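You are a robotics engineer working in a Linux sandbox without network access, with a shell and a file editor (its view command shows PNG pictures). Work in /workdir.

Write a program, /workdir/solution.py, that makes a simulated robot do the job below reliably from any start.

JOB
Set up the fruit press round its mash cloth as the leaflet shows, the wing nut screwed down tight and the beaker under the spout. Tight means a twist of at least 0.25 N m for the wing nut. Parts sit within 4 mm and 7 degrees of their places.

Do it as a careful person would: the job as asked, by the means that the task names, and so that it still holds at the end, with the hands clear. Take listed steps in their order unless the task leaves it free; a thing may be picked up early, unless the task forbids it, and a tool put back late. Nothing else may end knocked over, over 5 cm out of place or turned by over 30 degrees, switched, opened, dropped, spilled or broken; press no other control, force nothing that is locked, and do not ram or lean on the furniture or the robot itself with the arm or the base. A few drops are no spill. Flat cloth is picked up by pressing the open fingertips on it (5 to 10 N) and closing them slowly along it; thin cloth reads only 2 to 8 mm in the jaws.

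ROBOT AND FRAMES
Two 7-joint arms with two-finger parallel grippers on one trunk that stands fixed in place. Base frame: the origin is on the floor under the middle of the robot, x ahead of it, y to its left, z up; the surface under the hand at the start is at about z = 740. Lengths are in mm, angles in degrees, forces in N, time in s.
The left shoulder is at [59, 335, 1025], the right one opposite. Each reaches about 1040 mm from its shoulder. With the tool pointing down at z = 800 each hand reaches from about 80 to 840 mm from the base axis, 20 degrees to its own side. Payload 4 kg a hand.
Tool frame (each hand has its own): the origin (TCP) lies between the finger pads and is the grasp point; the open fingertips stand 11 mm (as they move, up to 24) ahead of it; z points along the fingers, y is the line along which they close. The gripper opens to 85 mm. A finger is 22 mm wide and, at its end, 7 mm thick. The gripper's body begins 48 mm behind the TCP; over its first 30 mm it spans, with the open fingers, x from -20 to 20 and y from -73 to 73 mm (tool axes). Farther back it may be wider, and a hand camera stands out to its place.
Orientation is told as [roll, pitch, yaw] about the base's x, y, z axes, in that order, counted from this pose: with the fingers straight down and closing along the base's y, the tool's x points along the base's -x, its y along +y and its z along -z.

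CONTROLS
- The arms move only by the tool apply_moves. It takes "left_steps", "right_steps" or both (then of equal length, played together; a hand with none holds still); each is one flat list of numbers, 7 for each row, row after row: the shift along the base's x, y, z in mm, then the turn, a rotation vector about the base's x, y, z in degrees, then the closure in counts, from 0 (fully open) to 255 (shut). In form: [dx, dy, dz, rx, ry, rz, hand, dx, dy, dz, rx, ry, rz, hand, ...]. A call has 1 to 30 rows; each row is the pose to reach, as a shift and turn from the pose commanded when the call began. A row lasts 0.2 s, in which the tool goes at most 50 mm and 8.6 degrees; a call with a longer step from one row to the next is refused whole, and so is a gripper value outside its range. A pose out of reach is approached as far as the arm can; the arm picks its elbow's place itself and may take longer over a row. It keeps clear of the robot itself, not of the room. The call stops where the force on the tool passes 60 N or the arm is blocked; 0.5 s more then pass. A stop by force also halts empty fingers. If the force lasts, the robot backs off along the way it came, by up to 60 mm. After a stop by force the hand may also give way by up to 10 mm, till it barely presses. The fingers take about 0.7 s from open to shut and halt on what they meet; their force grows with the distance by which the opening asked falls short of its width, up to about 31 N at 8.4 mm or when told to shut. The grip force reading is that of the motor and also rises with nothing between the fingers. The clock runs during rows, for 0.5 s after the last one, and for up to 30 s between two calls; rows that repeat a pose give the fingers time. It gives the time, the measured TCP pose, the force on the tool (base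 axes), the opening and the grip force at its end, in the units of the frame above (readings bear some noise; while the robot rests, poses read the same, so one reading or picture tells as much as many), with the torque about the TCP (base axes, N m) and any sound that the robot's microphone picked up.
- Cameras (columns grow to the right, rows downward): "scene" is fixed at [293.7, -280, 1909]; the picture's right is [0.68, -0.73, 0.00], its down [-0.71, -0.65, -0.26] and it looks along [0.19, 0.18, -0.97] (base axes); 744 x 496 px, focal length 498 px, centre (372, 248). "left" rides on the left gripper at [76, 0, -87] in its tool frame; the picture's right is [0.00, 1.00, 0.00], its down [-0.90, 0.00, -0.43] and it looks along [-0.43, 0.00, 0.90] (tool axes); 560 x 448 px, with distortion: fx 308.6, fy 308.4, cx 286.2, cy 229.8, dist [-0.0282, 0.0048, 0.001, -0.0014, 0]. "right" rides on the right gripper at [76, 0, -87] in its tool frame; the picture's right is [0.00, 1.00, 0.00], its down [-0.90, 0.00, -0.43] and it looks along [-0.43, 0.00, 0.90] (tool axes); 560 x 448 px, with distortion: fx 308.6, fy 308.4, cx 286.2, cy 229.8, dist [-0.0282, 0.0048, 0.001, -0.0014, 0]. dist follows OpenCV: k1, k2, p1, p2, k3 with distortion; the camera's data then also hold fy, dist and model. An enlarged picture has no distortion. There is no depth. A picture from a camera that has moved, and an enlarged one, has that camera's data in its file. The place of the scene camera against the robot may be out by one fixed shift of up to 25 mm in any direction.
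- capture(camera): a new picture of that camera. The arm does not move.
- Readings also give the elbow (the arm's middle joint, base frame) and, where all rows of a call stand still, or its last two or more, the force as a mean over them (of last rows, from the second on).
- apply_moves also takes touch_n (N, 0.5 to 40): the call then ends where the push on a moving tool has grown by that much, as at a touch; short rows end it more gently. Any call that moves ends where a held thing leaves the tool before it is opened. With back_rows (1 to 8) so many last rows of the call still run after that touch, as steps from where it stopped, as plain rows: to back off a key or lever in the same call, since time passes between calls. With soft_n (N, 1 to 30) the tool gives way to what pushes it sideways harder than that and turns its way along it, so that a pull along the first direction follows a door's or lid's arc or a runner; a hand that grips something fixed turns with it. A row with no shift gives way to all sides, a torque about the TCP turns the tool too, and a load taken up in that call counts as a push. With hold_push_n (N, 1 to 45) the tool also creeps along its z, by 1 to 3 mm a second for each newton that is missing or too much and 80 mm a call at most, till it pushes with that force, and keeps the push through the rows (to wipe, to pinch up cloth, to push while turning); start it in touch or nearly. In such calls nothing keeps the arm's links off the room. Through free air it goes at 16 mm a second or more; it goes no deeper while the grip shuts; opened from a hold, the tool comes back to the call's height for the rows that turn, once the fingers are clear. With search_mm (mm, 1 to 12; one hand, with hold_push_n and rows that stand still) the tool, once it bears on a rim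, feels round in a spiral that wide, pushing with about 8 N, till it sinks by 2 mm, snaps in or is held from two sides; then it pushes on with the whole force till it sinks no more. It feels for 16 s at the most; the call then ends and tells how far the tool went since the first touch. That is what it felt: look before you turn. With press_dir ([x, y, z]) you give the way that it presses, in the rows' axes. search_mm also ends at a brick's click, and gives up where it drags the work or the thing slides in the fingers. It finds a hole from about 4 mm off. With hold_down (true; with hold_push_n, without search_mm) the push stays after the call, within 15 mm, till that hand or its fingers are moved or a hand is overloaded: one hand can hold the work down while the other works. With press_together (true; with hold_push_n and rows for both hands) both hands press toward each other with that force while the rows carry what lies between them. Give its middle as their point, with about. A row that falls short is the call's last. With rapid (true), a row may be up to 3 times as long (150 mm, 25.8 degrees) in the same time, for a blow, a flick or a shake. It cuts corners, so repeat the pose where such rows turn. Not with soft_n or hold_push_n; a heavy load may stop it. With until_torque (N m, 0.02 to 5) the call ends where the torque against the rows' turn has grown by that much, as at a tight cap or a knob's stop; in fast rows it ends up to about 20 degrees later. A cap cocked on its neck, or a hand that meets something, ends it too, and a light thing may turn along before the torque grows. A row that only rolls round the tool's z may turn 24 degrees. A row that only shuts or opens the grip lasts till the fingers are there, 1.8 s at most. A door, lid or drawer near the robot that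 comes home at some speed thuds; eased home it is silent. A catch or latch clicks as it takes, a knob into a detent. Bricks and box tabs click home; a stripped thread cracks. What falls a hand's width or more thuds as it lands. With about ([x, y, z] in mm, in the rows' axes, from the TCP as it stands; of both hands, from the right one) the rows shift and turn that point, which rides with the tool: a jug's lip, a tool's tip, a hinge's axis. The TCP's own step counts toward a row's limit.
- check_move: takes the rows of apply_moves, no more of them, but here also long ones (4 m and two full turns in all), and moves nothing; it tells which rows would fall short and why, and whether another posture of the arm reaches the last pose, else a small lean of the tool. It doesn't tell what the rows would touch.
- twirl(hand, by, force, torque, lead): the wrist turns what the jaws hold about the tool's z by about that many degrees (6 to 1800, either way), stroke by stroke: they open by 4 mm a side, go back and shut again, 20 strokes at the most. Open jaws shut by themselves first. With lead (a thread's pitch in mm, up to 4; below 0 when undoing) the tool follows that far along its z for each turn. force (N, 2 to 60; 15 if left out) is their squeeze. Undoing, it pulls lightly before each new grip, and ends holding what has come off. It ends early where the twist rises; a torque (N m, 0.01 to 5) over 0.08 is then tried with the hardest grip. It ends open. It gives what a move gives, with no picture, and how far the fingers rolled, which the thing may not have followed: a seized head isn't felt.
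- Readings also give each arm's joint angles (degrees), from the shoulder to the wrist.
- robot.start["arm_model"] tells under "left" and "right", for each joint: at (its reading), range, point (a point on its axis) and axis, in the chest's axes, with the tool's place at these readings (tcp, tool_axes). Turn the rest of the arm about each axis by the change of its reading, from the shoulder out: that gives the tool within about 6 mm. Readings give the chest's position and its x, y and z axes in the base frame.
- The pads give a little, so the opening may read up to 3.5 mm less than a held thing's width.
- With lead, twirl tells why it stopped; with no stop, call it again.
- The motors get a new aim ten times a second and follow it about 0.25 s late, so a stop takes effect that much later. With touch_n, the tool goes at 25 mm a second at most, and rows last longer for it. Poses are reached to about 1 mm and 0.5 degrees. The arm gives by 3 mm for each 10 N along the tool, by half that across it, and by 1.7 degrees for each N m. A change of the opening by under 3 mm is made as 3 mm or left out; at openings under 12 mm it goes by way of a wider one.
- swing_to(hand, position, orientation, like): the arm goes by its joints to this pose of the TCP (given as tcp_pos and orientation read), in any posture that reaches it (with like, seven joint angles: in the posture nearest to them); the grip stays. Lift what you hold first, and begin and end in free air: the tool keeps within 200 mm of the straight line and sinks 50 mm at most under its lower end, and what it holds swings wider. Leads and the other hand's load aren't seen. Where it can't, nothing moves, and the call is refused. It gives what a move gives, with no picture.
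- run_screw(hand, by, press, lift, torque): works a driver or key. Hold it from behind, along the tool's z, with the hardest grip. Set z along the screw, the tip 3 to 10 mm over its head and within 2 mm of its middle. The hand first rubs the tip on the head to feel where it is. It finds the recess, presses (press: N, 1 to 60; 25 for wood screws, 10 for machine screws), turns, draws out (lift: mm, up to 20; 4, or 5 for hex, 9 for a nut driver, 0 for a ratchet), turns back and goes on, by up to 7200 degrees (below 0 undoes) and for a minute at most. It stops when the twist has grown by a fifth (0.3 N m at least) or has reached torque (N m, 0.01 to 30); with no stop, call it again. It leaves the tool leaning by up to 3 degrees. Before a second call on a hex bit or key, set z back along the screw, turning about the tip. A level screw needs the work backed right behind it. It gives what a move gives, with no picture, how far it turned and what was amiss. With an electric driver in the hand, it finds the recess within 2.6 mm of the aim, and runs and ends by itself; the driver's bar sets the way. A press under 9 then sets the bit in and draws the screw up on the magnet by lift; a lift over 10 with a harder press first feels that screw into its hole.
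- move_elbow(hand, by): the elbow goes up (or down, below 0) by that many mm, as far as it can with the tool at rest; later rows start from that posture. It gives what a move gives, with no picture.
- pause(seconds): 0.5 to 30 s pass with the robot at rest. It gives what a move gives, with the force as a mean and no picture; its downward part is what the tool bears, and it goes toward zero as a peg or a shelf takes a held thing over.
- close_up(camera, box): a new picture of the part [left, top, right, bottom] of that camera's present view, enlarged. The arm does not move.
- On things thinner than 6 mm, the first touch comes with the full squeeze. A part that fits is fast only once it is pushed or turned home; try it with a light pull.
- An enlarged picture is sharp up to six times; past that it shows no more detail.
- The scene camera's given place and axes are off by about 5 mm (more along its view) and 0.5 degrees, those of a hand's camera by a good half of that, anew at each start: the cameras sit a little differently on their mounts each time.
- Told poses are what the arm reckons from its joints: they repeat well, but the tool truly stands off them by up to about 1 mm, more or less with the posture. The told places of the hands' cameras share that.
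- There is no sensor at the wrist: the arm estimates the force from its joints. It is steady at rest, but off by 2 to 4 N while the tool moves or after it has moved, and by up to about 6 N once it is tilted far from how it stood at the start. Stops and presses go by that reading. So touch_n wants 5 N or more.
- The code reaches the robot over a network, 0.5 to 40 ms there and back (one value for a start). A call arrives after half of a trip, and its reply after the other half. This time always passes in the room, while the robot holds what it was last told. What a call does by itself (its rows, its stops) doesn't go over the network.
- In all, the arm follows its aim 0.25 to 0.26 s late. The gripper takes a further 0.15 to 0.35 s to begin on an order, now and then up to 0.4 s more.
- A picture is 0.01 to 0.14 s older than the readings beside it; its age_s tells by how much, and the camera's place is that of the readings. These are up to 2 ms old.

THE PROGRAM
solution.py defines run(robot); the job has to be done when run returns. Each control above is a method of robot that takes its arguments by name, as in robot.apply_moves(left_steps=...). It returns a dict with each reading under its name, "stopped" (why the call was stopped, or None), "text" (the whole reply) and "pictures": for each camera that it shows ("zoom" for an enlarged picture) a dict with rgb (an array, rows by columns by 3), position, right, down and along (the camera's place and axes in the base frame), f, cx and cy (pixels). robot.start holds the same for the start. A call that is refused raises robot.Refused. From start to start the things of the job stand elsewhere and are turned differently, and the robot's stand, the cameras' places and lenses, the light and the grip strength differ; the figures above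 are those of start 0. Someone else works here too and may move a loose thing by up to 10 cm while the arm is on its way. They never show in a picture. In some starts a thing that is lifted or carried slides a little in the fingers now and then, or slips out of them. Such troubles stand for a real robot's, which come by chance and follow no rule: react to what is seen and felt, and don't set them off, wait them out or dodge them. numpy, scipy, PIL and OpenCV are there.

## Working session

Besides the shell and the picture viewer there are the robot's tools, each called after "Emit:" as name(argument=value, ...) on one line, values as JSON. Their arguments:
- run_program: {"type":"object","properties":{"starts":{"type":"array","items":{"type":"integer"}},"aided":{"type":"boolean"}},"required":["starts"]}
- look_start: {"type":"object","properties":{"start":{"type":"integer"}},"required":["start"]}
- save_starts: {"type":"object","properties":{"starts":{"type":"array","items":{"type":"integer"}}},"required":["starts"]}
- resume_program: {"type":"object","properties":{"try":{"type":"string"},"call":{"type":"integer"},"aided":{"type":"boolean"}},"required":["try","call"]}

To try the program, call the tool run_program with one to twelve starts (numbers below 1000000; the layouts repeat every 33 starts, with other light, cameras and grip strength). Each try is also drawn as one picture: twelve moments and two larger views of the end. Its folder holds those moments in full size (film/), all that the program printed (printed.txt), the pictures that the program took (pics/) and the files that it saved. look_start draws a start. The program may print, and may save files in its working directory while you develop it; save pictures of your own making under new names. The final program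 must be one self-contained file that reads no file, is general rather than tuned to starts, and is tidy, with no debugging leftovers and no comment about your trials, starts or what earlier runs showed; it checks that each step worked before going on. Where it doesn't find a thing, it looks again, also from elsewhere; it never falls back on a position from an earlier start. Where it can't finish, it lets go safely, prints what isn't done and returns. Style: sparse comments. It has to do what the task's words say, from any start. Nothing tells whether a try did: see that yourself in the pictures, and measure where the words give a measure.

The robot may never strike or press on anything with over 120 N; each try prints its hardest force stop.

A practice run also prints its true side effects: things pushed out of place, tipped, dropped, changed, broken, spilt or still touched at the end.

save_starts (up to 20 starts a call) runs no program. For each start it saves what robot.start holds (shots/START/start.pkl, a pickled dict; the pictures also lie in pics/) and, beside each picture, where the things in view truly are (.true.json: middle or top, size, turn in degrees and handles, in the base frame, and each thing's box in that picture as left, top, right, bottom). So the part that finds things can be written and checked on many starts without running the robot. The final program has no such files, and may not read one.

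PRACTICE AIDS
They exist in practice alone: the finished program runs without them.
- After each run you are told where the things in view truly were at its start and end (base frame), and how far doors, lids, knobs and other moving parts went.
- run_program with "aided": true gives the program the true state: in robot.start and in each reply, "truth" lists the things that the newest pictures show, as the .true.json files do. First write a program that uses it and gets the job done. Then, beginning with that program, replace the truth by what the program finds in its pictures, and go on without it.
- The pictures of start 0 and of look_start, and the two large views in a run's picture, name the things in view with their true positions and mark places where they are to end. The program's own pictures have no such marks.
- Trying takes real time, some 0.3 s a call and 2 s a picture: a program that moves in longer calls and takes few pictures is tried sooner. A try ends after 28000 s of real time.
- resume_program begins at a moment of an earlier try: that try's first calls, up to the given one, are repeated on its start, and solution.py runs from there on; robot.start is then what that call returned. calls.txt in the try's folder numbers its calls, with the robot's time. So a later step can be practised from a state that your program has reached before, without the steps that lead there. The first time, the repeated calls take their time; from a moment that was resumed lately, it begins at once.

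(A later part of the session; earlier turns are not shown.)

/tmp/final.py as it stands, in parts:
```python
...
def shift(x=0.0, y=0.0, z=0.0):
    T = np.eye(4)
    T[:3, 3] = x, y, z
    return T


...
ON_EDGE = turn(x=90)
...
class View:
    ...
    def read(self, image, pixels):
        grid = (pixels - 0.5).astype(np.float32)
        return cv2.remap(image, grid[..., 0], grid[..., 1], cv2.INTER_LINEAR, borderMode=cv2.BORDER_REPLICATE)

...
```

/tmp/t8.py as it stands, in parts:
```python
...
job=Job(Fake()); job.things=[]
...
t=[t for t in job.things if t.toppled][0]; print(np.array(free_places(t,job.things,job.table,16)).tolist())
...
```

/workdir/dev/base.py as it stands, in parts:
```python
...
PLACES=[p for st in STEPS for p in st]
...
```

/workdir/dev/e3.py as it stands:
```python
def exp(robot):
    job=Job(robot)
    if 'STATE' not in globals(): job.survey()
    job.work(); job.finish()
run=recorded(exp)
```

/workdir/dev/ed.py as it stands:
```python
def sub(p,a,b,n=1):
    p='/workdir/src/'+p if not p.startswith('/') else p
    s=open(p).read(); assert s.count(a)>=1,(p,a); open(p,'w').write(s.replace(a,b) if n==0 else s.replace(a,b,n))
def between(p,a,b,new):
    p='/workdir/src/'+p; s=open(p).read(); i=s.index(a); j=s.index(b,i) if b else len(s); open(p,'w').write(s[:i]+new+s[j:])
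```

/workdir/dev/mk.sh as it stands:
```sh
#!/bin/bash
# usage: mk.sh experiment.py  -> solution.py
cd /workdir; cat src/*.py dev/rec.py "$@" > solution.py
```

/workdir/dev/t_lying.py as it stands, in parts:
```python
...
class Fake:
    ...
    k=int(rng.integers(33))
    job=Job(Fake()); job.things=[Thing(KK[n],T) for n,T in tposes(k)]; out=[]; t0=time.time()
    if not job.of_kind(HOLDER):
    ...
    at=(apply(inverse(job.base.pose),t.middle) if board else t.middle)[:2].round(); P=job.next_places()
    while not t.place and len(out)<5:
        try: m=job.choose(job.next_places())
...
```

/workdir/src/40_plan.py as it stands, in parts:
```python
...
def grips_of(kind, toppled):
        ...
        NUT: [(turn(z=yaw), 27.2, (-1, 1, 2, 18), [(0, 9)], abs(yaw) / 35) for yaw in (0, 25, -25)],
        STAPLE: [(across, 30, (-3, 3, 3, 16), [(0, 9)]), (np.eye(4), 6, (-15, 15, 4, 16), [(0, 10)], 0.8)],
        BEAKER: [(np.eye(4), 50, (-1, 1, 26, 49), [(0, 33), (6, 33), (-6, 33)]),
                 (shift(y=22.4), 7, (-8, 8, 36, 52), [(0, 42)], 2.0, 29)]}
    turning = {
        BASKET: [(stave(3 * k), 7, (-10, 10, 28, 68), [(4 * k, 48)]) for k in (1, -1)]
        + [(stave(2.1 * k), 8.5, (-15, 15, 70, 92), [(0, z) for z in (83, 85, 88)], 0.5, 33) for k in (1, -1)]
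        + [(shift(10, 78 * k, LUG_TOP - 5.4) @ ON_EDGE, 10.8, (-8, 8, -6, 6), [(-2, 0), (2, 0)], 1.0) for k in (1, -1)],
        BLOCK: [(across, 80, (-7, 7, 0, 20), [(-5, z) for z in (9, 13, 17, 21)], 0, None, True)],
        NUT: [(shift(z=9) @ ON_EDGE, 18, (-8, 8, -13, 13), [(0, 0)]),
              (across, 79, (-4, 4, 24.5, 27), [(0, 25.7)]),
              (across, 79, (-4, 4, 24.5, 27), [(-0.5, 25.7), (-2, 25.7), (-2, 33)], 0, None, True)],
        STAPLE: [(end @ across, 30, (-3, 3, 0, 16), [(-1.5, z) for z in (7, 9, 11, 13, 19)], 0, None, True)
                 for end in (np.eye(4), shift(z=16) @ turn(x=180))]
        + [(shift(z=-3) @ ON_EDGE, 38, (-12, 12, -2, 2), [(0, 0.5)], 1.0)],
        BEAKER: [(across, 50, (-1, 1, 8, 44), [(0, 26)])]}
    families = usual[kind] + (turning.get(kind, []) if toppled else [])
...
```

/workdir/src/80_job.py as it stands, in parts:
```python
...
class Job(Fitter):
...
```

```bash
cd /workdir; cat > /tmp/ed6.py <<'EOF'
exec(open('/workdir/dev/ed.py').read())
sub('40_plan.py','''[(-5, z) for z in (9, 13, 17, 21)], 0, None, True)],''','''[(-5, z) for z in (9, 13, 17, 21)], 0, None, True),
                (shift(z=10) @ ON_EDGE, 20, (-14, 14, -7, 7), [(0, 0), (6, 1), (-6, 1)])],''')
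sub('/workdir/dev/t_lying.py',"job=Job(Fake());","job=Job(Fake()); job.push_out=lambda t:None;")
sub('/workdir/dev/t_lying.py',"    while not t.place and len(out)<5:","    pickle.dump([(x.kind.name,x.pose,PLACES.index(x.place) if x.place else None) for x in job.things],open(f'/tmp/last_{sys.argv[1]}.pkl','wb'))\n    while not t.place and len(out)<5:")
EOF
python /tmp/ed6.py; (OMP_NUM_THREADS=1 timeout 300 python dev/t_lying.py 6 block:side > /tmp/p1.txt 2>&1 &) ; OMP_NUM_THREADS=1 timeout 300 python /tmp/t8.py | grep -v "None None"; sleep 100; cat /tmp/p1.txt
```

```text
[[430, 210], [520, 255], [610, 240], [430, -120], [445, 315], [430, -315], [520, -330], [715, 240], [430, 45], [580, 330], [685, 330], [505, 390], [460, -405], [775, 315], [595, 420], [430, 450]]
None 0.16091346740722656
[430. 210. 747.] 5 90 (1.0, -1) (5.5, 1) 0.5 4.4
[430. 210. 747.] 65 90 (1.0, -1) (5.5, 1) 0.2 1.2
[430. 210. 747.] 125 90 (1.0, -1) (5.5, 1) 0.3 2.7
[520. 255. 747.] 5 90 (1.2, -1) (5.5, 1) 0.2 6.3
[520. 255. 747.] 65 90 (1.0, -1) (5.5, 1) 0.2 0.4
[520. 255. 747.] 125 90 (3.7, -1) (5.5, 1) 0.1 1.6
[610. 240. 747.] 5 90 (2.3, -1) (5.3, 1) 0.1 8.1
[610. 240. 747.] 65 90 (1.5, -1) (6.9, 1) 0.1 0.3
[ 430. -120.  747.] 5 90 (2.3, -1) (5.5, -1) 0.2 2.7
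[ 430. -120.  747.] 65 90 (1.6, -1) (5.5, -1) 0.2 2.1
[ 430. -120.  747.] 125 90 (1.0, -1) (5.5, 1) 0.4 5.9
[445. 315. 747.] 5 90 (1.7, -1) (5.5, 1) 0.2 3.9
[445. 315. 747.] 65 90 (1.0, -1) (5.5, 1) 0.3 1.3
[445. 315. 747.] 125 90 (2.5, -1) (5.5, 1) 0.2 2.3
[ 430. -315.  747.] 5 90 (4.6, -1) (5.5, -1) 0.0 2.0
[ 430. -315.  747.] 65 90 (1.0, -1) (5.5, 1) 0.2 2.6
[ 430. -315.  747.] 125 90 (1.0, -1) (5.5, -1) 0.2 1.2
[ 520. -330.  747.] 5 90 (2.2, -1) (5.5, -1) 0.1 5.0
[ 520. -330.  747.] 65 90 (1.0, -1) (5.5, -1) 0.4 2.1
[ 520. -330.  747.] 125 90 (1.0, -1) (5.5, -1) 0.2 0.6
[715. 240. 747.] 65 90 (6.9, -1) None 0.0 0.4
[('press', [636.0, 33.0], -93), ('notch', [796.0, -272.0], 5), ('notch', [862.0, 73.0], 147), ('notch', [671.0, -391.0], 19), ('press', [613.0, -235.0], -89), ('beake', [486.0, -207.0], 32), ('wing ', [783.0, -397.0], -88), ('stapl', [724.0, -199.0], -80)]
Counter({(20, True, True): 68, (20, False, False): 68, (20, True, False): 18})
block side 14 [ 818. -327.] stand:R5.5/36>54w80 PLACE:L0.8/4>4w14 6s
block side 17 [ 874. -114.] bed:R2.8/36>36w20 stand:L5.6/30>60w80 PLACE:L0.9/4>4w14 125s
block side 20 [ 422. -306.] stand:L5.5/30>60w80 PLACE:L0.8/4>4w14 4s
```

```bash
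cd /workdir; dev/mk.sh dev/e3.py; rm -rf keep/src_042; cp -r src keep/src_042
(OMP_NUM_THREADS=1 nohup timeout 3000 python dev/t_lying.py 11 block:sideB block:sideB block:sideB block:side block:side block:back block:upB nut:side nut:sideB nut:tips staple:side staple:sideB staple:side plate:upB beaker:lying basket:back basket:face board:upB > /tmp/p1.txt 2>&1 &); sleep 1
```

```text
(no output)
```

Emit:
run_program(starts=[59,60,43,45,46,47,48,50,51,52,57,61])

```text
start 59: the program ran to its end; ended at 827 s after 414 calls; force stops 0; side effects: none; picture: runs/043_start59/film.png
truly, at the start (base frame, mm): press base middle [575.0, -11.0, 863.0], turned 88.0 degrees; basket half middle [821.0, 151.0, 786.0], turned -87.0 degrees; locking staple middle [603.0, -247.0, 767.0], turned -89.0 degrees; basket half middle [648.0, 286.0, 786.0], turned -95.0 degrees; locking staple middle [604.0, -311.0, 767.0], turned -89.0 degrees; half board middle [430.0, 187.0, 753.0], turned 53.0 degrees; half board middle [482.0, 447.0, 753.0], turned 13.0 degrees; notched block middle [641.0, -433.0, 750.0], turned -6.0 degrees; notched block middle [530.0, -254.0, 750.0], turned -72.0 degrees; notched block middle [431.0, -207.0, 750.0], turned -48.0 degrees; notched block middle [664.0, -332.0, 750.0], turned -72.0 degrees; pressure plate middle [451.0, -306.0, 750.0], turned -174.0 degrees; juice beaker middle [528.0, -471.0, 766.0], turned -7.0 degrees; wing nut middle [414.0, -486.0, 755.0], turned -72.0 degrees; staple block middle [604.0, -279.0, 755.0], turned -89.0 degrees; leaflet middle [866.0, -283.0, 873.0], turned -87.0 degrees
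truly, at the end (base frame, mm): press base middle [575.0, -11.0, 863.0], turned 88.0 degrees; basket half middle [547.0, -43.0, 864.0], turned -91.0 degrees; locking staple middle [624.0, -12.0, 899.0], turned -90.0 degrees; basket half middle [549.0, 22.0, 864.0], turned 88.0 degrees; locking staple middle [472.0, -8.0, 899.0], turned -90.0 degrees; half board middle [547.0, -39.0, 901.0], turned -92.0 degrees; half board middle [549.0, 18.0, 901.0], turned 88.0 degrees; notched block middle [548.0, 13.0, 932.0], turned -2.0 degrees; notched block middle [572.0, -12.0, 918.0], turned -92.0 degrees; notched block middle [524.0, -10.0, 918.0], turned -92.0 degrees; notched block middle [547.0, -35.0, 932.0], turned 178.0 degrees; pressure plate middle [547.0, -10.0, 952.0], turned -66.0 degrees; juice beaker middle [676.0, -14.0, 780.0], turned -65.0 degrees; wing nut middle [548.0, -10.0, 977.0], turned 124.0 degrees
Setback: the basket half is not where it was
The fruit press is set up.
MB 413 calls 414 real time 1257 cpu 143

start 60: the program ran to its end; ended at 814 s after 422 calls; force stops 0; side effects: none; picture: runs/043_start60/film.png
truly, at the start (base frame, mm): press base middle [645.0, -57.0, 863.0], turned 83.0 degrees; basket half middle [740.0, 197.0, 786.0], turned 134.0 degrees; locking staple middle [685.0, -243.0, 767.0], turned -90.0 degrees; basket half middle [601.0, 271.0, 786.0], turned 2.0 degrees; locking staple middle [684.0, -307.0, 767.0], turned -90.0 degrees; half board middle [489.0, 169.0, 753.0], turned -108.0 degrees; half board middle [483.0, 396.0, 753.0], turned 83.0 degrees; notched block middle [479.0, -544.0, 750.0], turned -135.0 degrees; notched block middle [703.0, -399.0, 750.0], turned -92.0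 degrees; notched block middle [469.0, -241.0, 750.0], turned -13.0 degrees; notched block middle [602.0, -231.0, 750.0], turned -149.0 degrees; pressure plate middle [466.0, -347.0, 750.0], turned -31.0 degrees; juice beaker middle [583.0, -509.0, 766.0], turned 152.0 degrees; wing nut middle [605.0, -340.0, 755.0], turned 154.0 degrees
truly, at the end (base frame, mm): press base middle [645.0, -57.0, 863.0], turned 83.0 degrees; basket half middle [621.0, -21.0, 864.0], turned 83.0 degrees; locking staple middle [693.0, -63.0, 899.0], turned -96.0 degrees; basket half middle [613.0, -87.0, 864.0], turned -97.0 degrees; locking staple middle [542.0, -45.0, 899.0], turned -97.0 degrees; half board middle [614.0, -82.0, 901.0], turned -97.0 degrees; half board middle [621.0, -26.0, 901.0], turned 83.0 degrees; notched block middle [620.0, -30.0, 932.0], turned -7.0 degrees; notched block middle [641.0, -56.0, 918.0], turned 83.0 degrees; notched block middle [594.0, -51.0, 918.0], turned -97.0 degrees; notched block middle [614.0, -78.0, 932.0], turned 174.0 degrees; pressure plate middle [618.0, -54.0, 952.0], turned -145.0 degrees; juice beaker middle [744.0, -68.0, 780.0], turned 145.0 degrees; wing nut middle [617.0, -54.0, 977.0], turned 144.0 degrees
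Setback: the basket half is not where it was
The fruit press is set up.
MB 406 calls 422 real time 1220 cpu 134

start 43: the program ran to its end; ended at 748 s after 394 calls; force stops 0; side effects: none; picture: runs/043_start43/film.png
truly, at the start (base frame, mm): press base middle [508.0, -38.0, 863.0], turned -90.0 degrees; basket half middle [637.0, 171.0, 786.0], turned 71.0 degrees; locking staple middle [619.0, -222.0, 767.0], turned -84.0 degrees; basket half middle [719.0, 332.0, 786.0], turned -130.0 degrees; locking staple middle [625.0, -286.0, 767.0], turned -84.0 degrees; half board middle [409.0, 186.0, 753.0], turned 155.0 degrees; half board middle [437.0, 399.0, 753.0], turned -100.0 degrees; notched block middle [360.0, -353.0, 750.0], turned -121.0 degrees; notched block middle [434.0, -254.0, 750.0], turned -51.0 degrees; notched block middle [639.0, -433.0, 750.0], turned -153.0 degrees; notched block middle [519.0, -252.0, 750.0], turned -110.0 degrees; pressure plate middle [455.0, -346.0, 750.0], turned 87.0 degrees; juice beaker middle [474.0, -482.0, 766.0], turned 75.0 degrees; wing nut middle [732.0, -257.0, 755.0], turned 14.0 degrees; staple block middle [622.0, -254.0, 755.0], turned -84.0 degrees
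truly, at the end (base frame, mm): press base middle [508.0, -38.0, 863.0], turned -90.0 degrees; basket half middle [537.0, -5.0, 864.0], turned 90.0 degrees; locking staple middle [461.0, -37.0, 899.0], turned -90.0 degrees; basket half middle [537.0, -71.0, 864.0], turned -90.0 degrees; locking staple middle [613.0, -39.0, 899.0], turned -90.0 degrees; half board middle [536.0, -10.0, 901.0], turned 90.0 degrees; half board middle [536.0, -66.0, 901.0], turned -90.0 degrees; notched block middle [536.0, -14.0, 932.0], turned 0.0 degrees; notched block middle [560.0, -38.0, 918.0], turned -90.0 degrees; notched block middle [536.0, -62.0, 932.0], turned -180.0 degrees; notched block middle [512.0, -38.0, 918.0], turned 90.0 degrees; pressure plate middle [536.0, -38.0, 952.0], turned -91.0 degrees; juice beaker middle [410.0, -38.0, 780.0], turned 127.0 degrees; wing nut middle [535.0, -38.0, 977.0], turned -121.0 degrees
The fruit press is set up.
MB 413 calls 394 real time 1113 cpu 99

start 45: the program ran to its end; ended at 859 s after 435 calls; force stops 0; side effects: none; picture: runs/043_start45/film.png
truly, at the start (base frame, mm): press base middle [566.0, -26.0, 863.0], turned -85.0 degrees; basket half middle [753.0, 201.0, 786.0], turned -82.0 degrees; locking staple middle [616.0, -216.0, 767.0], turned -61.0 degrees; basket half middle [677.0, 432.0, 786.0], turned -165.0 degrees; locking staple middle [647.0, -272.0, 767.0], turned -61.0 degrees; half board middle [414.0, 219.0, 753.0], turned -178.0 degrees; half board middle [526.0, 218.0, 753.0], turned -5.0 degrees; notched block middle [370.0, -110.0, 750.0], turned 73.0 degrees; notched block middle [400.0, -294.0, 750.0], turned 36.0 degrees; notched block middle [681.0, -431.0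, 750.0], turned -4.0 degrees; notched block middle [419.0, -359.0, 750.0], turned 180.0 degrees; pressure plate middle [550.0, -503.0, 750.0], turned -90.0 degrees; juice beaker middle [580.0, -417.0, 766.0], turned -87.0 degrees; wing nut middle [520.0, -279.0, 755.0], turned -66.0 degrees; staple block middle [631.0, -244.0, 755.0], turned -61.0 degrees
truly, at the end (base frame, mm): press base middle [566.0, -26.0, 863.0], turned -85.0 degrees; basket half middle [597.0, -56.0, 864.0], turned -85.0 degrees; locking staple middle [519.0, -30.0, 899.0], turned -84.0 degrees; basket half middle [591.0, 10.0, 864.0], turned 95.0 degrees; locking staple middle [670.0, -16.0, 899.0], turned -85.0 degrees; half board middle [592.0, 5.0, 901.0], turned 95.0 degrees; half board middle [597.0, -52.0, 901.0], turned -85.0 degrees; notched block middle [619.0, -21.0, 918.0], turned -84.0 degrees; notched block middle [597.0, -47.0, 932.0], turned -174.0 degrees; notched block middle [571.0, -26.0, 918.0], turned 95.0 degrees; notched block middle [592.0, 1.0, 932.0], turned 6.0 degrees; pressure plate middle [594.0, -24.0, 952.0], turned 27.0 degrees; juice beaker middle [468.0, -34.0, 780.0], turned 171.0 degrees; wing nut middle [594.0, -23.0, 977.0], turned 145.0 degrees
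Setback: the arm was stopped: stopped in row 9 (left hand): the held thing left the tool; the commanded pose is now the measured one
The fruit press is set up.
MB 419 calls 435 real time 1265 cpu 131

start 46: the program ran to its end; ended at 764 s after 404 calls; force stops 0; side effects: none; picture: runs/043_start46/film.png
truly, at the start (base frame, mm): press base middle [628.0, -22.0, 863.0], turned -93.0 degrees; basket half middle [481.0, 229.0, 786.0], turned -92.0 degrees; locking staple middle [692.0, -186.0, 767.0], turned -92.0 degrees; basket half middle [684.0, 345.0, 786.0], turned 180.0 degrees; locking staple middle [689.0, -250.0, 767.0], turned -92.0 degrees; half board middle [500.0, 339.0, 753.0], turned 53.0 degrees; half board middle [349.0, 409.0, 753.0], turned -163.0 degrees; notched block middle [436.0, -1.0, 750.0], turned -77.0 degrees; notched block middle [421.0, -381.0, 750.0], turned -10.0 degrees; notched block middle [597.0, -273.0, 750.0], turned 121.0 degrees; notched block middle [743.0, -279.0, 750.0], turned 95.0 degrees; pressure plate middle [463.0, -227.0, 750.0], turned -121.0 degrees; juice beaker middle [520.0, -344.0, 766.0], turned -149.0 degrees; wing nut middle [556.0, -503.0, 755.0], turned -176.0 degrees; staple block middle [690.0, -218.0, 755.0], turned -92.0 degrees
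truly, at the end (base frame, mm): press base middle [628.0, -22.0, 863.0], turned -93.0 degrees; basket half middle [655.0, -56.0, 864.0], turned -93.0 degrees; locking staple middle [732.0, -28.0, 899.0], turned -93.0 degrees; basket half middle [657.0, 9.0, 864.0], turned 87.0 degrees; locking staple middle [580.0, -20.0, 899.0], turned -92.0 degrees; half board middle [657.0, 5.0, 901.0], turned 87.0 degrees; half board middle [654.0, -51.0, 901.0], turned -93.0 degrees; notched block middle [632.0, -22.0, 918.0], turned 87.0 degrees; notched block middle [654.0, -47.0, 932.0], turned 177.0 degrees; notched block middle [679.0, -24.0, 918.0], turned 87.0 degrees; notched block middle [657.0, 1.0, 932.0], turned -2.0 degrees; pressure plate middle [655.0, -24.0, 952.0], turned 136.0 degrees; juice beaker middle [530.0, -17.0, 780.0], turned 112.0 degrees; wing nut middle [655.0, -23.0, 977.0], turned 141.0 degrees
The fruit press is set up.
MB 419 calls 404 real time 1140 cpu 99

start 47: the program did not end by itself; ended at 62 s after 32 calls; force stops 0; side effects: none; picture: runs/043_start47/film.png
truly, at the start (base frame, mm): press base middle [603.0, 80.0, 863.0], turned -90.0 degrees; basket half middle [697.0, 277.0, 786.0], turned 84.0 degrees; locking staple middle [637.0, -148.0, 767.0], turned -91.0 degrees; basket half middle [658.0, 469.0, 786.0], turned 152.0 degrees; locking staple middle [635.0, -212.0, 767.0], turned -91.0 degrees; half board middle [496.0, 310.0, 753.0], turned 8.0 degrees; half board middle [466.0, 448.0, 753.0], turned -116.0 degrees; notched block middle [447.0, -124.0, 750.0], turned 98.0 degrees; notched block middle [711.0, -174.0, 750.0], turned -48.0 degrees; notched block middle [558.0, -172.0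, 750.0], turned 30.0 degrees; notched block middle [630.0, -76.0, 750.0], turned 20.0 degrees; pressure plate middle [449.0, -284.0, 750.0], turned -111.0 degrees; juice beaker middle [662.0, -331.0, 766.0], turned 45.0 degrees; wing nut middle [487.0, -370.0, 755.0], turned -7.0 degrees; staple block middle [636.0, -180.0, 755.0], turned -91.0 degrees
truly, at the end (base frame, mm): press base middle [603.0, 80.0, 863.0], turned -90.0 degrees; basket half middle [697.0, 277.0, 786.0], turned 84.0 degrees; locking staple middle [637.0, -148.0, 767.0], turned -91.0 degrees; basket half middle [658.0, 469.0, 786.0], turned 152.0 degrees; locking staple middle [635.0, -212.0, 767.0], turned -91.0 degrees; half board middle [496.0, 310.0, 753.0], turned 8.0 degrees; half board middle [466.0, 448.0, 753.0], turned -116.0 degrees; notched block middle [447.0, -124.0, 750.0], turned 98.0 degrees; notched block middle [711.0, -174.0, 750.0], turned -48.0 degrees; notched block middle [558.0, -172.0, 750.0], turned 30.0 degrees; notched block middle [630.0, -76.0, 750.0], turned 20.0 degrees; pressure plate middle [449.0, -284.0, 750.0], turned -111.0 degrees; juice beaker middle [662.0, -331.0, 766.0], turned 45.0 degrees; wing nut middle [487.0, -370.0, 755.0], turned -7.0 degrees; staple block middle [636.0, -180.0, 755.0], turned -91.0 degrees

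start 48: the program ran to its end; ended at 990 s after 484 calls; force stops 0; side effects: none; picture: runs/043_start48/film.png
truly, at the start (base frame, mm): press base middle [630.0, 71.0, 863.0], turned -96.0 degrees; basket half middle [545.0, 252.0, 786.0], turned -93.0 degrees; locking staple middle [637.0, -181.0, 767.0], turned -104.0 degrees; basket half middle [637.0, 372.0, 786.0], turned 82.0 degrees; locking staple middle [621.0, -243.0, 767.0], turned -104.0 degrees; half board middle [399.0, 95.0, 753.0], turned 55.0 degrees; half board middle [487.0, 394.0, 753.0], turned -173.0 degrees; notched block middle [485.0, -109.0, 750.0], turned -1.0 degrees; notched block middle [558.0, -188.0, 750.0], turned -74.0 degrees; notched block middle [571.0, -367.0, 750.0], turned -60.0 degrees; notched block middle [697.0, -338.0, 750.0], turned 162.0 degrees; pressure plate middle [405.0, -410.0, 750.0], turned -65.0 degrees; juice beaker middle [447.0, -223.0, 766.0], turned -19.0 degrees; wing nut middle [717.0, -152.0, 755.0], turned 80.0 degrees; staple block middle [629.0, -212.0, 755.0], turned -104.0 degrees
truly, at the end (base frame, mm): press base middle [630.0, 71.0, 863.0], turned -96.0 degrees; basket half middle [653.0, 35.0, 864.0], turned -95.0 degrees; locking staple middle [731.0, 61.0, 899.0], turned -98.0 degrees; basket half middle [661.0, 100.0, 864.0], turned 84.0 degrees; locking staple middle [581.0, 75.0, 899.0], turned -98.0 degrees; half board middle [654.0, 40.0, 901.0], turned -97.0 degrees; half board middle [660.0, 96.0, 901.0], turned 84.0 degrees; notched block middle [660.0, 92.0, 932.0], turned -6.0 degrees; notched block middle [681.0, 66.0, 918.0], turned 83.0 degrees; notched block middle [634.0, 71.0, 918.0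], turned -96.0 degrees; notched block middle [655.0, 44.0, 932.0], turned 174.0 degrees; pressure plate middle [657.0, 68.0, 952.0], turned 9.0 degrees; juice beaker middle [531.0, 81.0, 780.0], turned 114.0 degrees; wing nut middle [657.0, 68.0, 977.0], turned -41.0 degrees
Setback: the fingers did not get hold of the notched block
Setback: the notched block did not come up
The fruit press is set up.
MB 408 calls 484 real time 1445 cpu 172

start 50: the program did not end by itself; ended at 70 s after 35 calls; force stops 0; side effects: none; picture: runs/043_start50/film.png
truly, at the start (base frame, mm): press base middle [635.0, 33.0, 863.0], turned -93.0 degrees; basket half middle [736.0, 219.0, 786.0], turned -99.0 degrees; locking staple middle [719.0, -167.0, 767.0], turned -80.0 degrees; basket half middle [680.0, 399.0, 786.0], turned -118.0 degrees; locking staple middle [730.0, -230.0, 767.0], turned -80.0 degrees; half board middle [559.0, 238.0, 753.0], turned 134.0 degrees; half board middle [508.0, 381.0, 753.0], turned -79.0 degrees; notched block middle [498.0, -358.0, 750.0], turned 65.0 degrees; notched block middle [793.0, -153.0, 750.0], turned -107.0 degrees; notched block middle [862.0, 73.0, 750.0], turned 147.0 degrees; notched block middle [671.0, -391.0, 750.0], turned 19.0 degrees; pressure plate middle [613.0, -235.0, 750.0], turned -89.0 degrees; juice beaker middle [486.0, -207.0, 766.0], turned 32.0 degrees; wing nut middle [783.0, -397.0, 755.0], turned -88.0 degrees
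truly, at the end (base frame, mm): press base middle [635.0, 33.0, 863.0], turned -93.0 degrees; basket half middle [736.0, 219.0, 786.0], turned -99.0 degrees; locking staple middle [719.0, -167.0, 767.0], turned -80.0 degrees; basket half middle [680.0, 399.0, 786.0], turned -118.0 degrees; locking staple middle [730.0, -230.0, 767.0], turned -80.0 degrees; half board middle [559.0, 238.0, 753.0], turned 134.0 degrees; half board middle [508.0, 381.0, 753.0], turned -79.0 degrees; notched block middle [498.0, -358.0, 750.0], turned 65.0 degrees; notched block middle [793.0, -153.0, 750.0], turned -107.0 degrees; notched block middle [862.0, 73.0, 750.0], turned 147.0 degrees; notched block middle [671.0, -391.0, 750.0], turned 19.0 degrees; pressure plate middle [613.0, -235.0, 750.0], turned -89.0 degrees; juice beaker middle [486.0, -207.0, 766.0], turned 32.0 degrees; wing nut middle [783.0, -397.0, 755.0], turned -88.0 degrees

start 51: the program ran to its end; ended at 830 s after 437 calls; force stops 0; side effects: none; picture: runs/043_start51/film.png
truly, at the start (base frame, mm): press base middle [603.0, -20.0, 863.0], turned -90.0 degrees; basket half middle [752.0, 164.0, 786.0], turned 75.0 degrees; locking staple middle [707.0, -183.0, 767.0], turned -85.0 degrees; basket half middle [568.0, 361.0, 786.0], turned -157.0 degrees; locking staple middle [713.0, -247.0, 767.0], turned -85.0 degrees; half board middle [517.0, 175.0, 753.0], turned 156.0 degrees; half board middle [459.0, 313.0, 753.0], turned -3.0 degrees; notched block middle [473.0, -201.0, 750.0], turned 114.0 degrees; notched block middle [646.0, -353.0, 750.0], turned -57.0 degrees; notched block middle [418.0, -97.0, 750.0], turned -115.0 degrees; notched block middle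 [791.0, -226.0, 750.0], turned -170.0 degrees; pressure plate middle [608.0, -190.0, 750.0], turned 179.0 degrees; juice beaker middle [751.0, -333.0, 766.0], turned 142.0 degrees; wing nut middle [512.0, -495.0, 755.0], turned 148.0 degrees
truly, at the end (base frame, mm): press base middle [602.0, -20.0, 863.0], turned -90.0 degrees; basket half middle [630.0, 13.0, 864.0], turned 90.0 degrees; locking staple middle [707.0, -21.0, 899.0], turned -90.0 degrees; basket half middle [630.0, -53.0, 864.0], turned -90.0 degrees; locking staple middle [554.0, -21.0, 899.0], turned -90.0 degrees; half board middle [630.0, 8.0, 901.0], turned 90.0 degrees; half board middle [631.0, -48.0, 901.0], turned -90.0 degrees; notched block middle [654.0, -21.0, 918.0], turned 90.0 degrees; notched block middle [606.0, -21.0, 918.0], turned 90.0 degrees; notched block middle [631.0, 3.0, 932.0], turned -180.0 degrees; notched block middle [630.0, -45.0, 932.0], turned -180.0 degrees; pressure plate middle [630.0, -21.0, 951.0], turned -160.0 degrees; juice beaker middle [504.0, -20.0, 780.0], turned 153.0 degrees; wing nut middle [630.0, -20.0, 976.0], turned 138.0 degrees
Setback: the half board is not where it was
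The fruit press is set up.
MB 404 calls 437 real time 1252 cpu 139

start 52: the program ran to its end; ended at 1061 s after 495 calls; force stops 0; side effects: none; picture: runs/043_start52/film.png
truly, at the start (base frame, mm): press base middle [536.0, 29.0, 863.0], turned -88.0 degrees; basket half middle [705.0, 269.0, 786.0], turned -91.0 degrees; locking staple middle [597.0, -191.0, 767.0], turned -118.0 degrees; basket half middle [776.0, 434.0, 786.0], turned -153.0 degrees; locking staple middle [567.0, -248.0, 767.0], turned -118.0 degrees; half board middle [479.0, 238.0, 753.0], turned 16.0 degrees; half board middle [506.0, 486.0, 753.0], turned 34.0 degrees; notched block middle [476.0, -154.0, 750.0], turned 9.0 degrees; notched block middle [388.0, -163.0, 750.0], turned 75.0 degrees; notched block middle [538.0, -358.0, 750.0], turned -138.0 degrees; notched block middle [736.0, -120.0, 750.0], turned -102.0 degrees; pressure plate middle [377.0, -274.0, 750.0], turned 178.0 degrees; juice beaker middle [673.0, -171.0, 766.0], turned 76.0 degrees; wing nut middle [416.0, -372.0, 755.0], turned 131.0 degrees; staple block middle [582.0, -219.0, 755.0], turned -118.0 degrees
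truly, at the end (base frame, mm): press base middle [536.0, 29.0, 863.0], turned -88.0 degrees; basket half middle [562.0, 62.0, 864.0], turned 91.0 degrees; locking staple middle [639.0, 31.0, 899.0], turned -86.0 degrees; basket half middle [565.0, -3.0, 864.0], turned -89.0 degrees; locking staple middle [488.0, 28.0, 899.0], turned -85.0 degrees; half board middle [565.0, 2.0, 901.0], turned -89.0 degrees; half board middle [563.0, 58.0, 901.0], turned 92.0 degrees; notched block middle [562.0, 53.0, 932.0], turned 2.0 degrees; notched block middle [540.0, 29.0, 918.0], turned -88.0 degrees; notched block middle [588.0, 30.0, 918.0], turned 92.0 degrees; notched block middle [565.0, 6.0, 932.0], turned -178.0 degrees; pressure plate middle [564.0, 29.0, 952.0], turned -69.0 degrees; juice beaker middle [437.0, 26.0, 780.0], turned -71.0 degrees; wing nut middle [564.0, 30.0, 977.0], turned -24.0 degrees
Setback: the arm was stopped: stopped in row 16 (left hand): the held thing left the tool; the commanded pose is now the measured one
Setback: the notched block did not come up
Setback: the notched block did not come up
The fruit press is set up.
MB 404 calls 495 real time 1557 cpu 220

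start 57: the program ran to its end; ended at 1053 s after 487 calls; force stops 0; side effects: none; picture: runs/043_start57/film.png
truly, at the start (base frame, mm): press base middle [553.0, 30.0, 863.0], turned -90.0 degrees; basket half middle [652.0, 236.0, 786.0], turned -101.0 degrees; locking staple middle [626.0, -195.0, 767.0], turned -55.0 degrees; basket half middle [652.0, 361.0, 786.0], turned 115.0 degrees; locking staple middle [663.0, -247.0, 767.0], turned -55.0 degrees; half board middle [436.0, 272.0, 753.0], turned -121.0 degrees; half board middle [473.0, 377.0, 753.0], turned -83.0 degrees; notched block middle [402.0, -153.0, 750.0], turned 60.0 degrees; notched block middle [483.0, -159.0, 750.0], turned -107.0 degrees; notched block middle [741.0, 30.0, 750.0], turned 62.0 degrees; notched block middle [638.0, -326.0, 750.0], turned 17.0 degrees; pressure plate middle [438.0, -361.0, 750.0], turned 19.0 degrees; juice beaker middle [539.0, -387.0, 766.0], turned 17.0 degrees; wing nut middle [432.0, -257.0, 755.0], turned 173.0 degrees; staple block middle [644.0, -221.0, 755.0], turned -55.0 degrees
truly, at the end (base frame, mm): press base middle [552.0, 30.0, 863.0], turned -90.0 degrees; basket half middle [581.0, -3.0, 864.0], turned -90.0 degrees; locking staple middle [504.0, 30.0, 899.0], turned -88.0 degrees; basket half middle [580.0, 63.0, 864.0], turned 90.0 degrees; locking staple middle [656.0, 30.0, 899.0], turned -88.0 degrees; half board middle [580.0, 58.0, 901.0], turned 90.0 degrees; half board middle [581.0, 2.0, 901.0], turned -90.0 degrees; notched block middle [604.0, 30.0, 918.0], turned -90.0 degrees; notched block middle [556.0, 30.0, 918.0], turned -90.0 degrees; notched block middle [580.0, 54.0, 932.0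], turned -180.0 degrees; notched block middle [580.0, 6.0, 932.0], turned 0.0 degrees; pressure plate middle [581.0, 30.0, 952.0], turned 175.0 degrees; juice beaker middle [454.0, 30.0, 780.0], turned -77.0 degrees; wing nut middle [580.0, 30.0, 977.0], turned 127.0 degrees
Setback: the half board did not come up
Setback: the arm was stopped: stopped in row 11 (left hand): the held thing left the tool; the commanded pose is now the measured one
The fruit press is set up.
MB 413 calls 487 real time 1682 cpu 304

start 61: the program ran to its end; ended at 886 s after 464 calls; force stops 0; side effects: none; picture: runs/043_start61/film.png
truly, at the start (base frame, mm): press base middle [603.0, 80.0, 863.0], turned -90.0 degrees; basket half middle [775.0, 352.0, 786.0], turned 40.0 degrees; locking staple middle [710.0, -131.0, 767.0], turned -74.0 degrees; basket half middle [603.0, 446.0, 786.0], turned 20.0 degrees; locking staple middle [728.0, -193.0, 767.0], turned -74.0 degrees; half board middle [488.0, 340.0, 753.0], turned -14.0 degrees; half board middle [478.0, 519.0, 753.0], turned -1.0 degrees; notched block middle [421.0, 74.0, 750.0], turned -116.0 degrees; notched block middle [472.0, -129.0, 750.0], turned -36.0 degrees; notched block middle [567.0, -137.0, 750.0], turned 1.0 degrees; notched block middle [633.0, -277.0, 750.0], turned 53.0 degrees; pressure plate middle [491.0, -301.0, 750.0], turned -125.0 degrees; juice beaker middle [553.0, -196.0, 766.0], turned 82.0 degrees; wing nut middle [787.0, -40.0, 755.0], turned -107.0 degrees; staple block middle [719.0, -162.0, 755.0], turned -74.0 degrees
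truly, at the end (base frame, mm): press base middle [651.0, 152.0, 863.0], turned -89.0 degrees; basket half middle [678.0, 185.0, 864.0], turned 91.0 degrees; locking staple middle [754.0, 153.0, 899.0], turned -89.0 degrees; basket half middle [679.0, 119.0, 864.0], turned -89.0 degrees; locking staple middle [602.0, 151.0, 899.0], turned -89.0 degrees; half board middle [678.0, 180.0, 901.0], turned 91.0 degrees; half board middle [679.0, 124.0, 901.0], turned -89.0 degrees; notched block middle [703.0, 153.0, 918.0], turned 91.0 degrees; notched block middle [654.0, 152.0, 918.0], turned -89.0 degrees; notched block middle [678.0, 175.0, 932.0], turned 2.0 degrees; notched block middle [679.0, 128.0, 932.0], turned 1.0 degrees; pressure plate middle [678.0, 151.0, 952.0], turned -47.0 degrees; juice beaker middle [553.0, 150.0, 780.0], turned 124.0 degrees; wing nut middle [678.0, 152.0, 977.0], turned 165.0 degrees
The fruit press is set up.
MB 395 calls 464 real time 1217 cpu 116
```

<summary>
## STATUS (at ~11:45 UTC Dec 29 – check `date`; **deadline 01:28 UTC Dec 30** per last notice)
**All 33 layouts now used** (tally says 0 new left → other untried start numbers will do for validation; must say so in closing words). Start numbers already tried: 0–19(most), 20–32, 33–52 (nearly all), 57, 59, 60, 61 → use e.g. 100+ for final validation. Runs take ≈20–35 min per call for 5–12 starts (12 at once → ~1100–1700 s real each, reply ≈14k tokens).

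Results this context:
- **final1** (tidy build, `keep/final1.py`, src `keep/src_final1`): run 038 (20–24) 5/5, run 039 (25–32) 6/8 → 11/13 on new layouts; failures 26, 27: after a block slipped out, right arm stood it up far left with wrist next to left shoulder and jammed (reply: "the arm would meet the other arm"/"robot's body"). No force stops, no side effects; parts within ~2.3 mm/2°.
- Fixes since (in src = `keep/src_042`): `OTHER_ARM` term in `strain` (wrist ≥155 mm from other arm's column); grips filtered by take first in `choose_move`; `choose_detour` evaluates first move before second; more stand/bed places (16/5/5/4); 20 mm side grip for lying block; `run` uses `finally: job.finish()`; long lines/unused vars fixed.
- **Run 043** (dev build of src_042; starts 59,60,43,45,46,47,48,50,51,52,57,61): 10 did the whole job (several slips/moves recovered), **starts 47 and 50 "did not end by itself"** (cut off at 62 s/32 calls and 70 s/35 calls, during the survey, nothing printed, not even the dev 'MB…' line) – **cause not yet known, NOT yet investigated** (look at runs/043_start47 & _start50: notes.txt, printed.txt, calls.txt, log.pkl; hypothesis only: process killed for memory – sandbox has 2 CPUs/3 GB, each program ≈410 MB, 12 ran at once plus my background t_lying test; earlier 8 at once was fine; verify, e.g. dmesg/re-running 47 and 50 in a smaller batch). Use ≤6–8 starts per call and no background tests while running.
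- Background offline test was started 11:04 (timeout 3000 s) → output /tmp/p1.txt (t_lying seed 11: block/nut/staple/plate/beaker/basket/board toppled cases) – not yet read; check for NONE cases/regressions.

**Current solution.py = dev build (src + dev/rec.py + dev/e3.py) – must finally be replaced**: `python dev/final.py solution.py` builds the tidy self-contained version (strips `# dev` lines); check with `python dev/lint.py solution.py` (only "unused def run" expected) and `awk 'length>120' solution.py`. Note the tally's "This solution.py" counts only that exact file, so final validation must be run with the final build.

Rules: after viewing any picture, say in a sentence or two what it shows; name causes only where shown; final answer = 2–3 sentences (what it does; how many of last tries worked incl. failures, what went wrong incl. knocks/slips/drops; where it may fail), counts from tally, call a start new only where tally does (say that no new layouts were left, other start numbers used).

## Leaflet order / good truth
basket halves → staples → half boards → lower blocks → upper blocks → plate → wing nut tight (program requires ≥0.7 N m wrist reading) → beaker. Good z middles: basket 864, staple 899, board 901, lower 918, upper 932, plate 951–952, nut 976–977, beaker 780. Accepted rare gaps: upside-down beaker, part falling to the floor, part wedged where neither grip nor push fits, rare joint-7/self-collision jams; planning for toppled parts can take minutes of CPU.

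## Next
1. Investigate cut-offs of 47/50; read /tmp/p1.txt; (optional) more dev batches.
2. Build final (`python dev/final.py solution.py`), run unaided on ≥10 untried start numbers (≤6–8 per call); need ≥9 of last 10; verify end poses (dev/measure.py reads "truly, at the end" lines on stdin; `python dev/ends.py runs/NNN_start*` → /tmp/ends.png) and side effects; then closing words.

```bash
cd /workdir; cat /tmp/p1.txt | tail -80; ps aux --sort=-%mem | head -8; free -m
```

```text
USER       PID %CPU %MEM    VSZ   RSS TTY      STAT START   TIME COMMAND
root         1  0.5  0.3  65856 13452 ?        S<Ll 02:50   2:44 /process_api --firecracker-init --addr 0.0.0.0:2024 --max-ws-buffer-size 32768 --block-local-connections --log-vsock-port 5002 --control-vsock-port 5001 --listen-vsock-port 2024 --tcp-readiness-only --auth-required
agent     6114  0.0  0.1   7112  4208 ?        R    11:35   0:00 ps aux --sort=-%mem
agent     6115  0.0  0.0   7696  3196 ?        S    11:35   0:00 head -8
agent     1369  0.0  0.0   5848  3040 ?        Ss   02:54   0:00 bash /dev/fd/3
agent     6108  0.0  0.0   5848  3032 ?        S    11:35   0:00 bash /dev/fd/3
               total        used        free      shared  buff/cache   available
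Mem:            3984         525        2994          13         705        3458
Swap:              0           0           0
```

```bash
cd /workdir; for s in 47 50; do echo == $s; ls -la runs/043_start$s; cat runs/043_start$s/printed.txt | tail -20; echo; tail -8 runs/043_start$s/calls.txt | cut -c1-200; tail -10 runs/043_start$s/notes.txt; done; dmesg 2>&1 | tail -10; cat /sys/fs/cgroup/memory.events 2>/dev/null; cat /sys/fs/cgroup/memory.max /sys/fs/cgroup/memory.peak 2>/dev/null
```

```text
== 47
total 8160
drwxr-xr-x   4 agent agent    4096 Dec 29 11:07 .
drwxr-xr-x 131 agent agent    4096 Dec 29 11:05 ..
-rw-r--r--   1 agent agent     637 Jan  1  1970 calls.txt
drwxr-xr-x   2 agent agent    4096 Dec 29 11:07 film
-rw-r--r--   1 agent agent 1498237 Jan  1  1970 film.png
-rw-r--r--   1 agent agent   62463 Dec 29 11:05 log.pkl
-rw-r--r--   1 agent agent    2194 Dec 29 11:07 notes.txt
-rw-r--r--   1 agent agent  387101 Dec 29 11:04 p_0_left.png
-rw-r--r--   1 agent agent  362700 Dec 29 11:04 p_0_right.png
-rw-r--r--   1 agent agent  539060 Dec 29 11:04 p_0_scene.png
-rw-r--r--   1 agent agent  345800 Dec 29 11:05 p_12_right.png
-rw-r--r--   1 agent agent  369979 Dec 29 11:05 p_14_right.png
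-rw-r--r--   1 agent agent  369270 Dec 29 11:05 p_16_right.png
-rw-r--r--   1 agent agent  360831 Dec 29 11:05 p_18_right.png
-rw-r--r--   1 agent agent  369683 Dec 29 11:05 p_20_right.png
-rw-r--r--   1 agent agent  381212 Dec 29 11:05 p_22_right.png
-rw-r--r--   1 agent agent  372263 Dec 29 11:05 p_25_right.png
-rw-r--r--   1 agent agent  391767 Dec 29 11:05 p_28_left.png
-rw-r--r--   1 agent agent  397740 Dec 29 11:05 p_30_left.png
-rw-r--r--   1 agent agent  398478 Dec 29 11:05 p_32_left.png
-rw-r--r--   1 agent agent  385738 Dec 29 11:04 p_3_left.png
-rw-r--r--   1 agent agent  374879 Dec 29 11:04 p_5_left.png
-rw-r--r--   1 agent agent  387300 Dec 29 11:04 p_7_left.png
-rw-r--r--   1 agent agent  395049 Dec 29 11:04 p_9_left.png
drwxr-xr-x   2 agent agent    4096 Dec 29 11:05 pics
-rw-r--r--   1 agent agent       0 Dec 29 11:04 printed.txt
-rw-r--r--   1 agent agent  134008 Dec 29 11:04 solution.py

25 44.5 s capture
26 48.5 s apply_moves
27 53.5 s apply_moves
28 53.5 s capture
29 58.1 s apply_moves
30 58.1 s capture
31 62.3 s apply_moves
32 62.3 s capture
[32]   basket half [ 619. -134.  786.] 18 t0 e0.18 c0.36 n7.7
[32]   basket half [ 609. -185.  786.] 62 t0 e0.17 c0.29 n8.0
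[32]   basket half [ 595. -160.  786.] 33 t0 e0.15 c0.19 n8.1
[32]   basket half [ 654. -160.  786.] 155 t0 e0.16 c0.29 n9.5
[32]   staple block [ 635. -180.  755.] 89 t0 e0.69 c0.86 n9.2
[32]   half board [465. 448. 753.] -115 t0 e0.75 c0.94 n4.2
[32]   half board [495. 311. 753.] 8 t0 e0.75 c0.94 n6.1
[32]   half board [640. -53. 753.] -31 t0 e0.22 c0.45 n3.6
[32]   half board [ 767. -846.  753.] 126 t0 e0.00 c0.03 n0.9
[32]   pressure plate [ 448. -284.  750.] 3 t0 e0.76 c0.97 n3.1
== 50
total 8168
drwxr-xr-x   4 agent agent    4096 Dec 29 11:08 .
drwxr-xr-x 131 agent agent    4096 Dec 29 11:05 ..
-rw-r--r--   1 agent agent     699 Jan  1  1970 calls.txt
drwxr-xr-x   2 agent agent    4096 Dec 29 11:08 film
-rw-r--r--   1 agent agent 1519221 Jan  1  1970 film.png
-rw-r--r--   1 agent agent   68083 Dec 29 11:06 log.pkl
-rw-r--r--   1 agent agent    2361 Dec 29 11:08 notes.txt
-rw-r--r--   1 agent agent  356434 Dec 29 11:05 p_0_left.png
-rw-r--r--   1 agent agent  345614 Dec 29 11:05 p_0_right.png
-rw-r--r--   1 agent agent  619198 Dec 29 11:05 p_0_scene.png
-rw-r--r--   1 agent agent  370600 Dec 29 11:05 p_10_left.png
-rw-r--r--   1 agent agent  372617 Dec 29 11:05 p_12_left.png
-rw-r--r--   1 agent agent  341807 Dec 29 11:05 p_15_right.png
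-rw-r--r--   1 agent agent  367249 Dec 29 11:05 p_17_right.png
-rw-r--r--   1 agent agent  390775 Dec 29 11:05 p_19_right.png
-rw-r--r--   1 agent agent  365171 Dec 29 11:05 p_21_right.png
-rw-r--r--   1 agent agent  383394 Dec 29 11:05 p_23_right.png
-rw-r--r--   1 agent agent  404033 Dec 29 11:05 p_25_right.png
-rw-r--r--   1 agent agent  389530 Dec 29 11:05 p_28_right.png
-rw-r--r--   1 agent agent  390932 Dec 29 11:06 p_31_left.png
-rw-r--r--   1 agent agent  377561 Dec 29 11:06 p_33_left.png
-rw-r--r--   1 agent agent  378998 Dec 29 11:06 p_35_left.png
-rw-r--r--   1 agent agent  360800 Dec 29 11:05 p_4_left.png
-rw-r--r--   1 agent agent  360351 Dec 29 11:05 p_8_left.png
drwxr-xr-x   2 agent agent    4096 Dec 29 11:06 pics
-rw-r--r--   1 agent agent       0 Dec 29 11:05 printed.txt
-rw-r--r--   1 agent agent  134008 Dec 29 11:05 solution.py

28 56.5 s capture
29 60.3 s apply_moves
30 64.5 s apply_moves
31 64.5 s capture
32 67.4 s apply_moves
33 67.5 s capture
34 70.3 s apply_moves
35 70.3 s capture
[35]   basket half [565. 176. 786.] 172 t0 e0.17 c0.52 n5.2
[35]   basket half [556. 219. 786.] 168 t0 e0.17 c0.16 n6.3
[35]   basket half [549. 234. 786.] -54 t0 e0.17 c0.33 n7.8
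[35]   basket half [576. 186. 786.] 177 t0 e0.18 c0.46 n5.4
[35]   basket half [723. 225. 786.] -124 t0 e0.53 c0.64 n8.7
[35]   basket half [487. 393. 786.] -127 t0 e0.18 c0.39 n2.9
[35]   staple block [ 724. -198.  755.] 100 t0 e0.79 c0.89 n9.5
[35]   staple block [565. 239. 755.] 43 t0 e0.27 c0.66 n8.7
[35]   half board [508. 382. 753.] -79 t0 e0.74 c0.95 n4.4
[35]   half board [559. 239. 753.] 134 t0 e0.72 c0.94 n9.9
bash: line 116: dmesg: command not found
```

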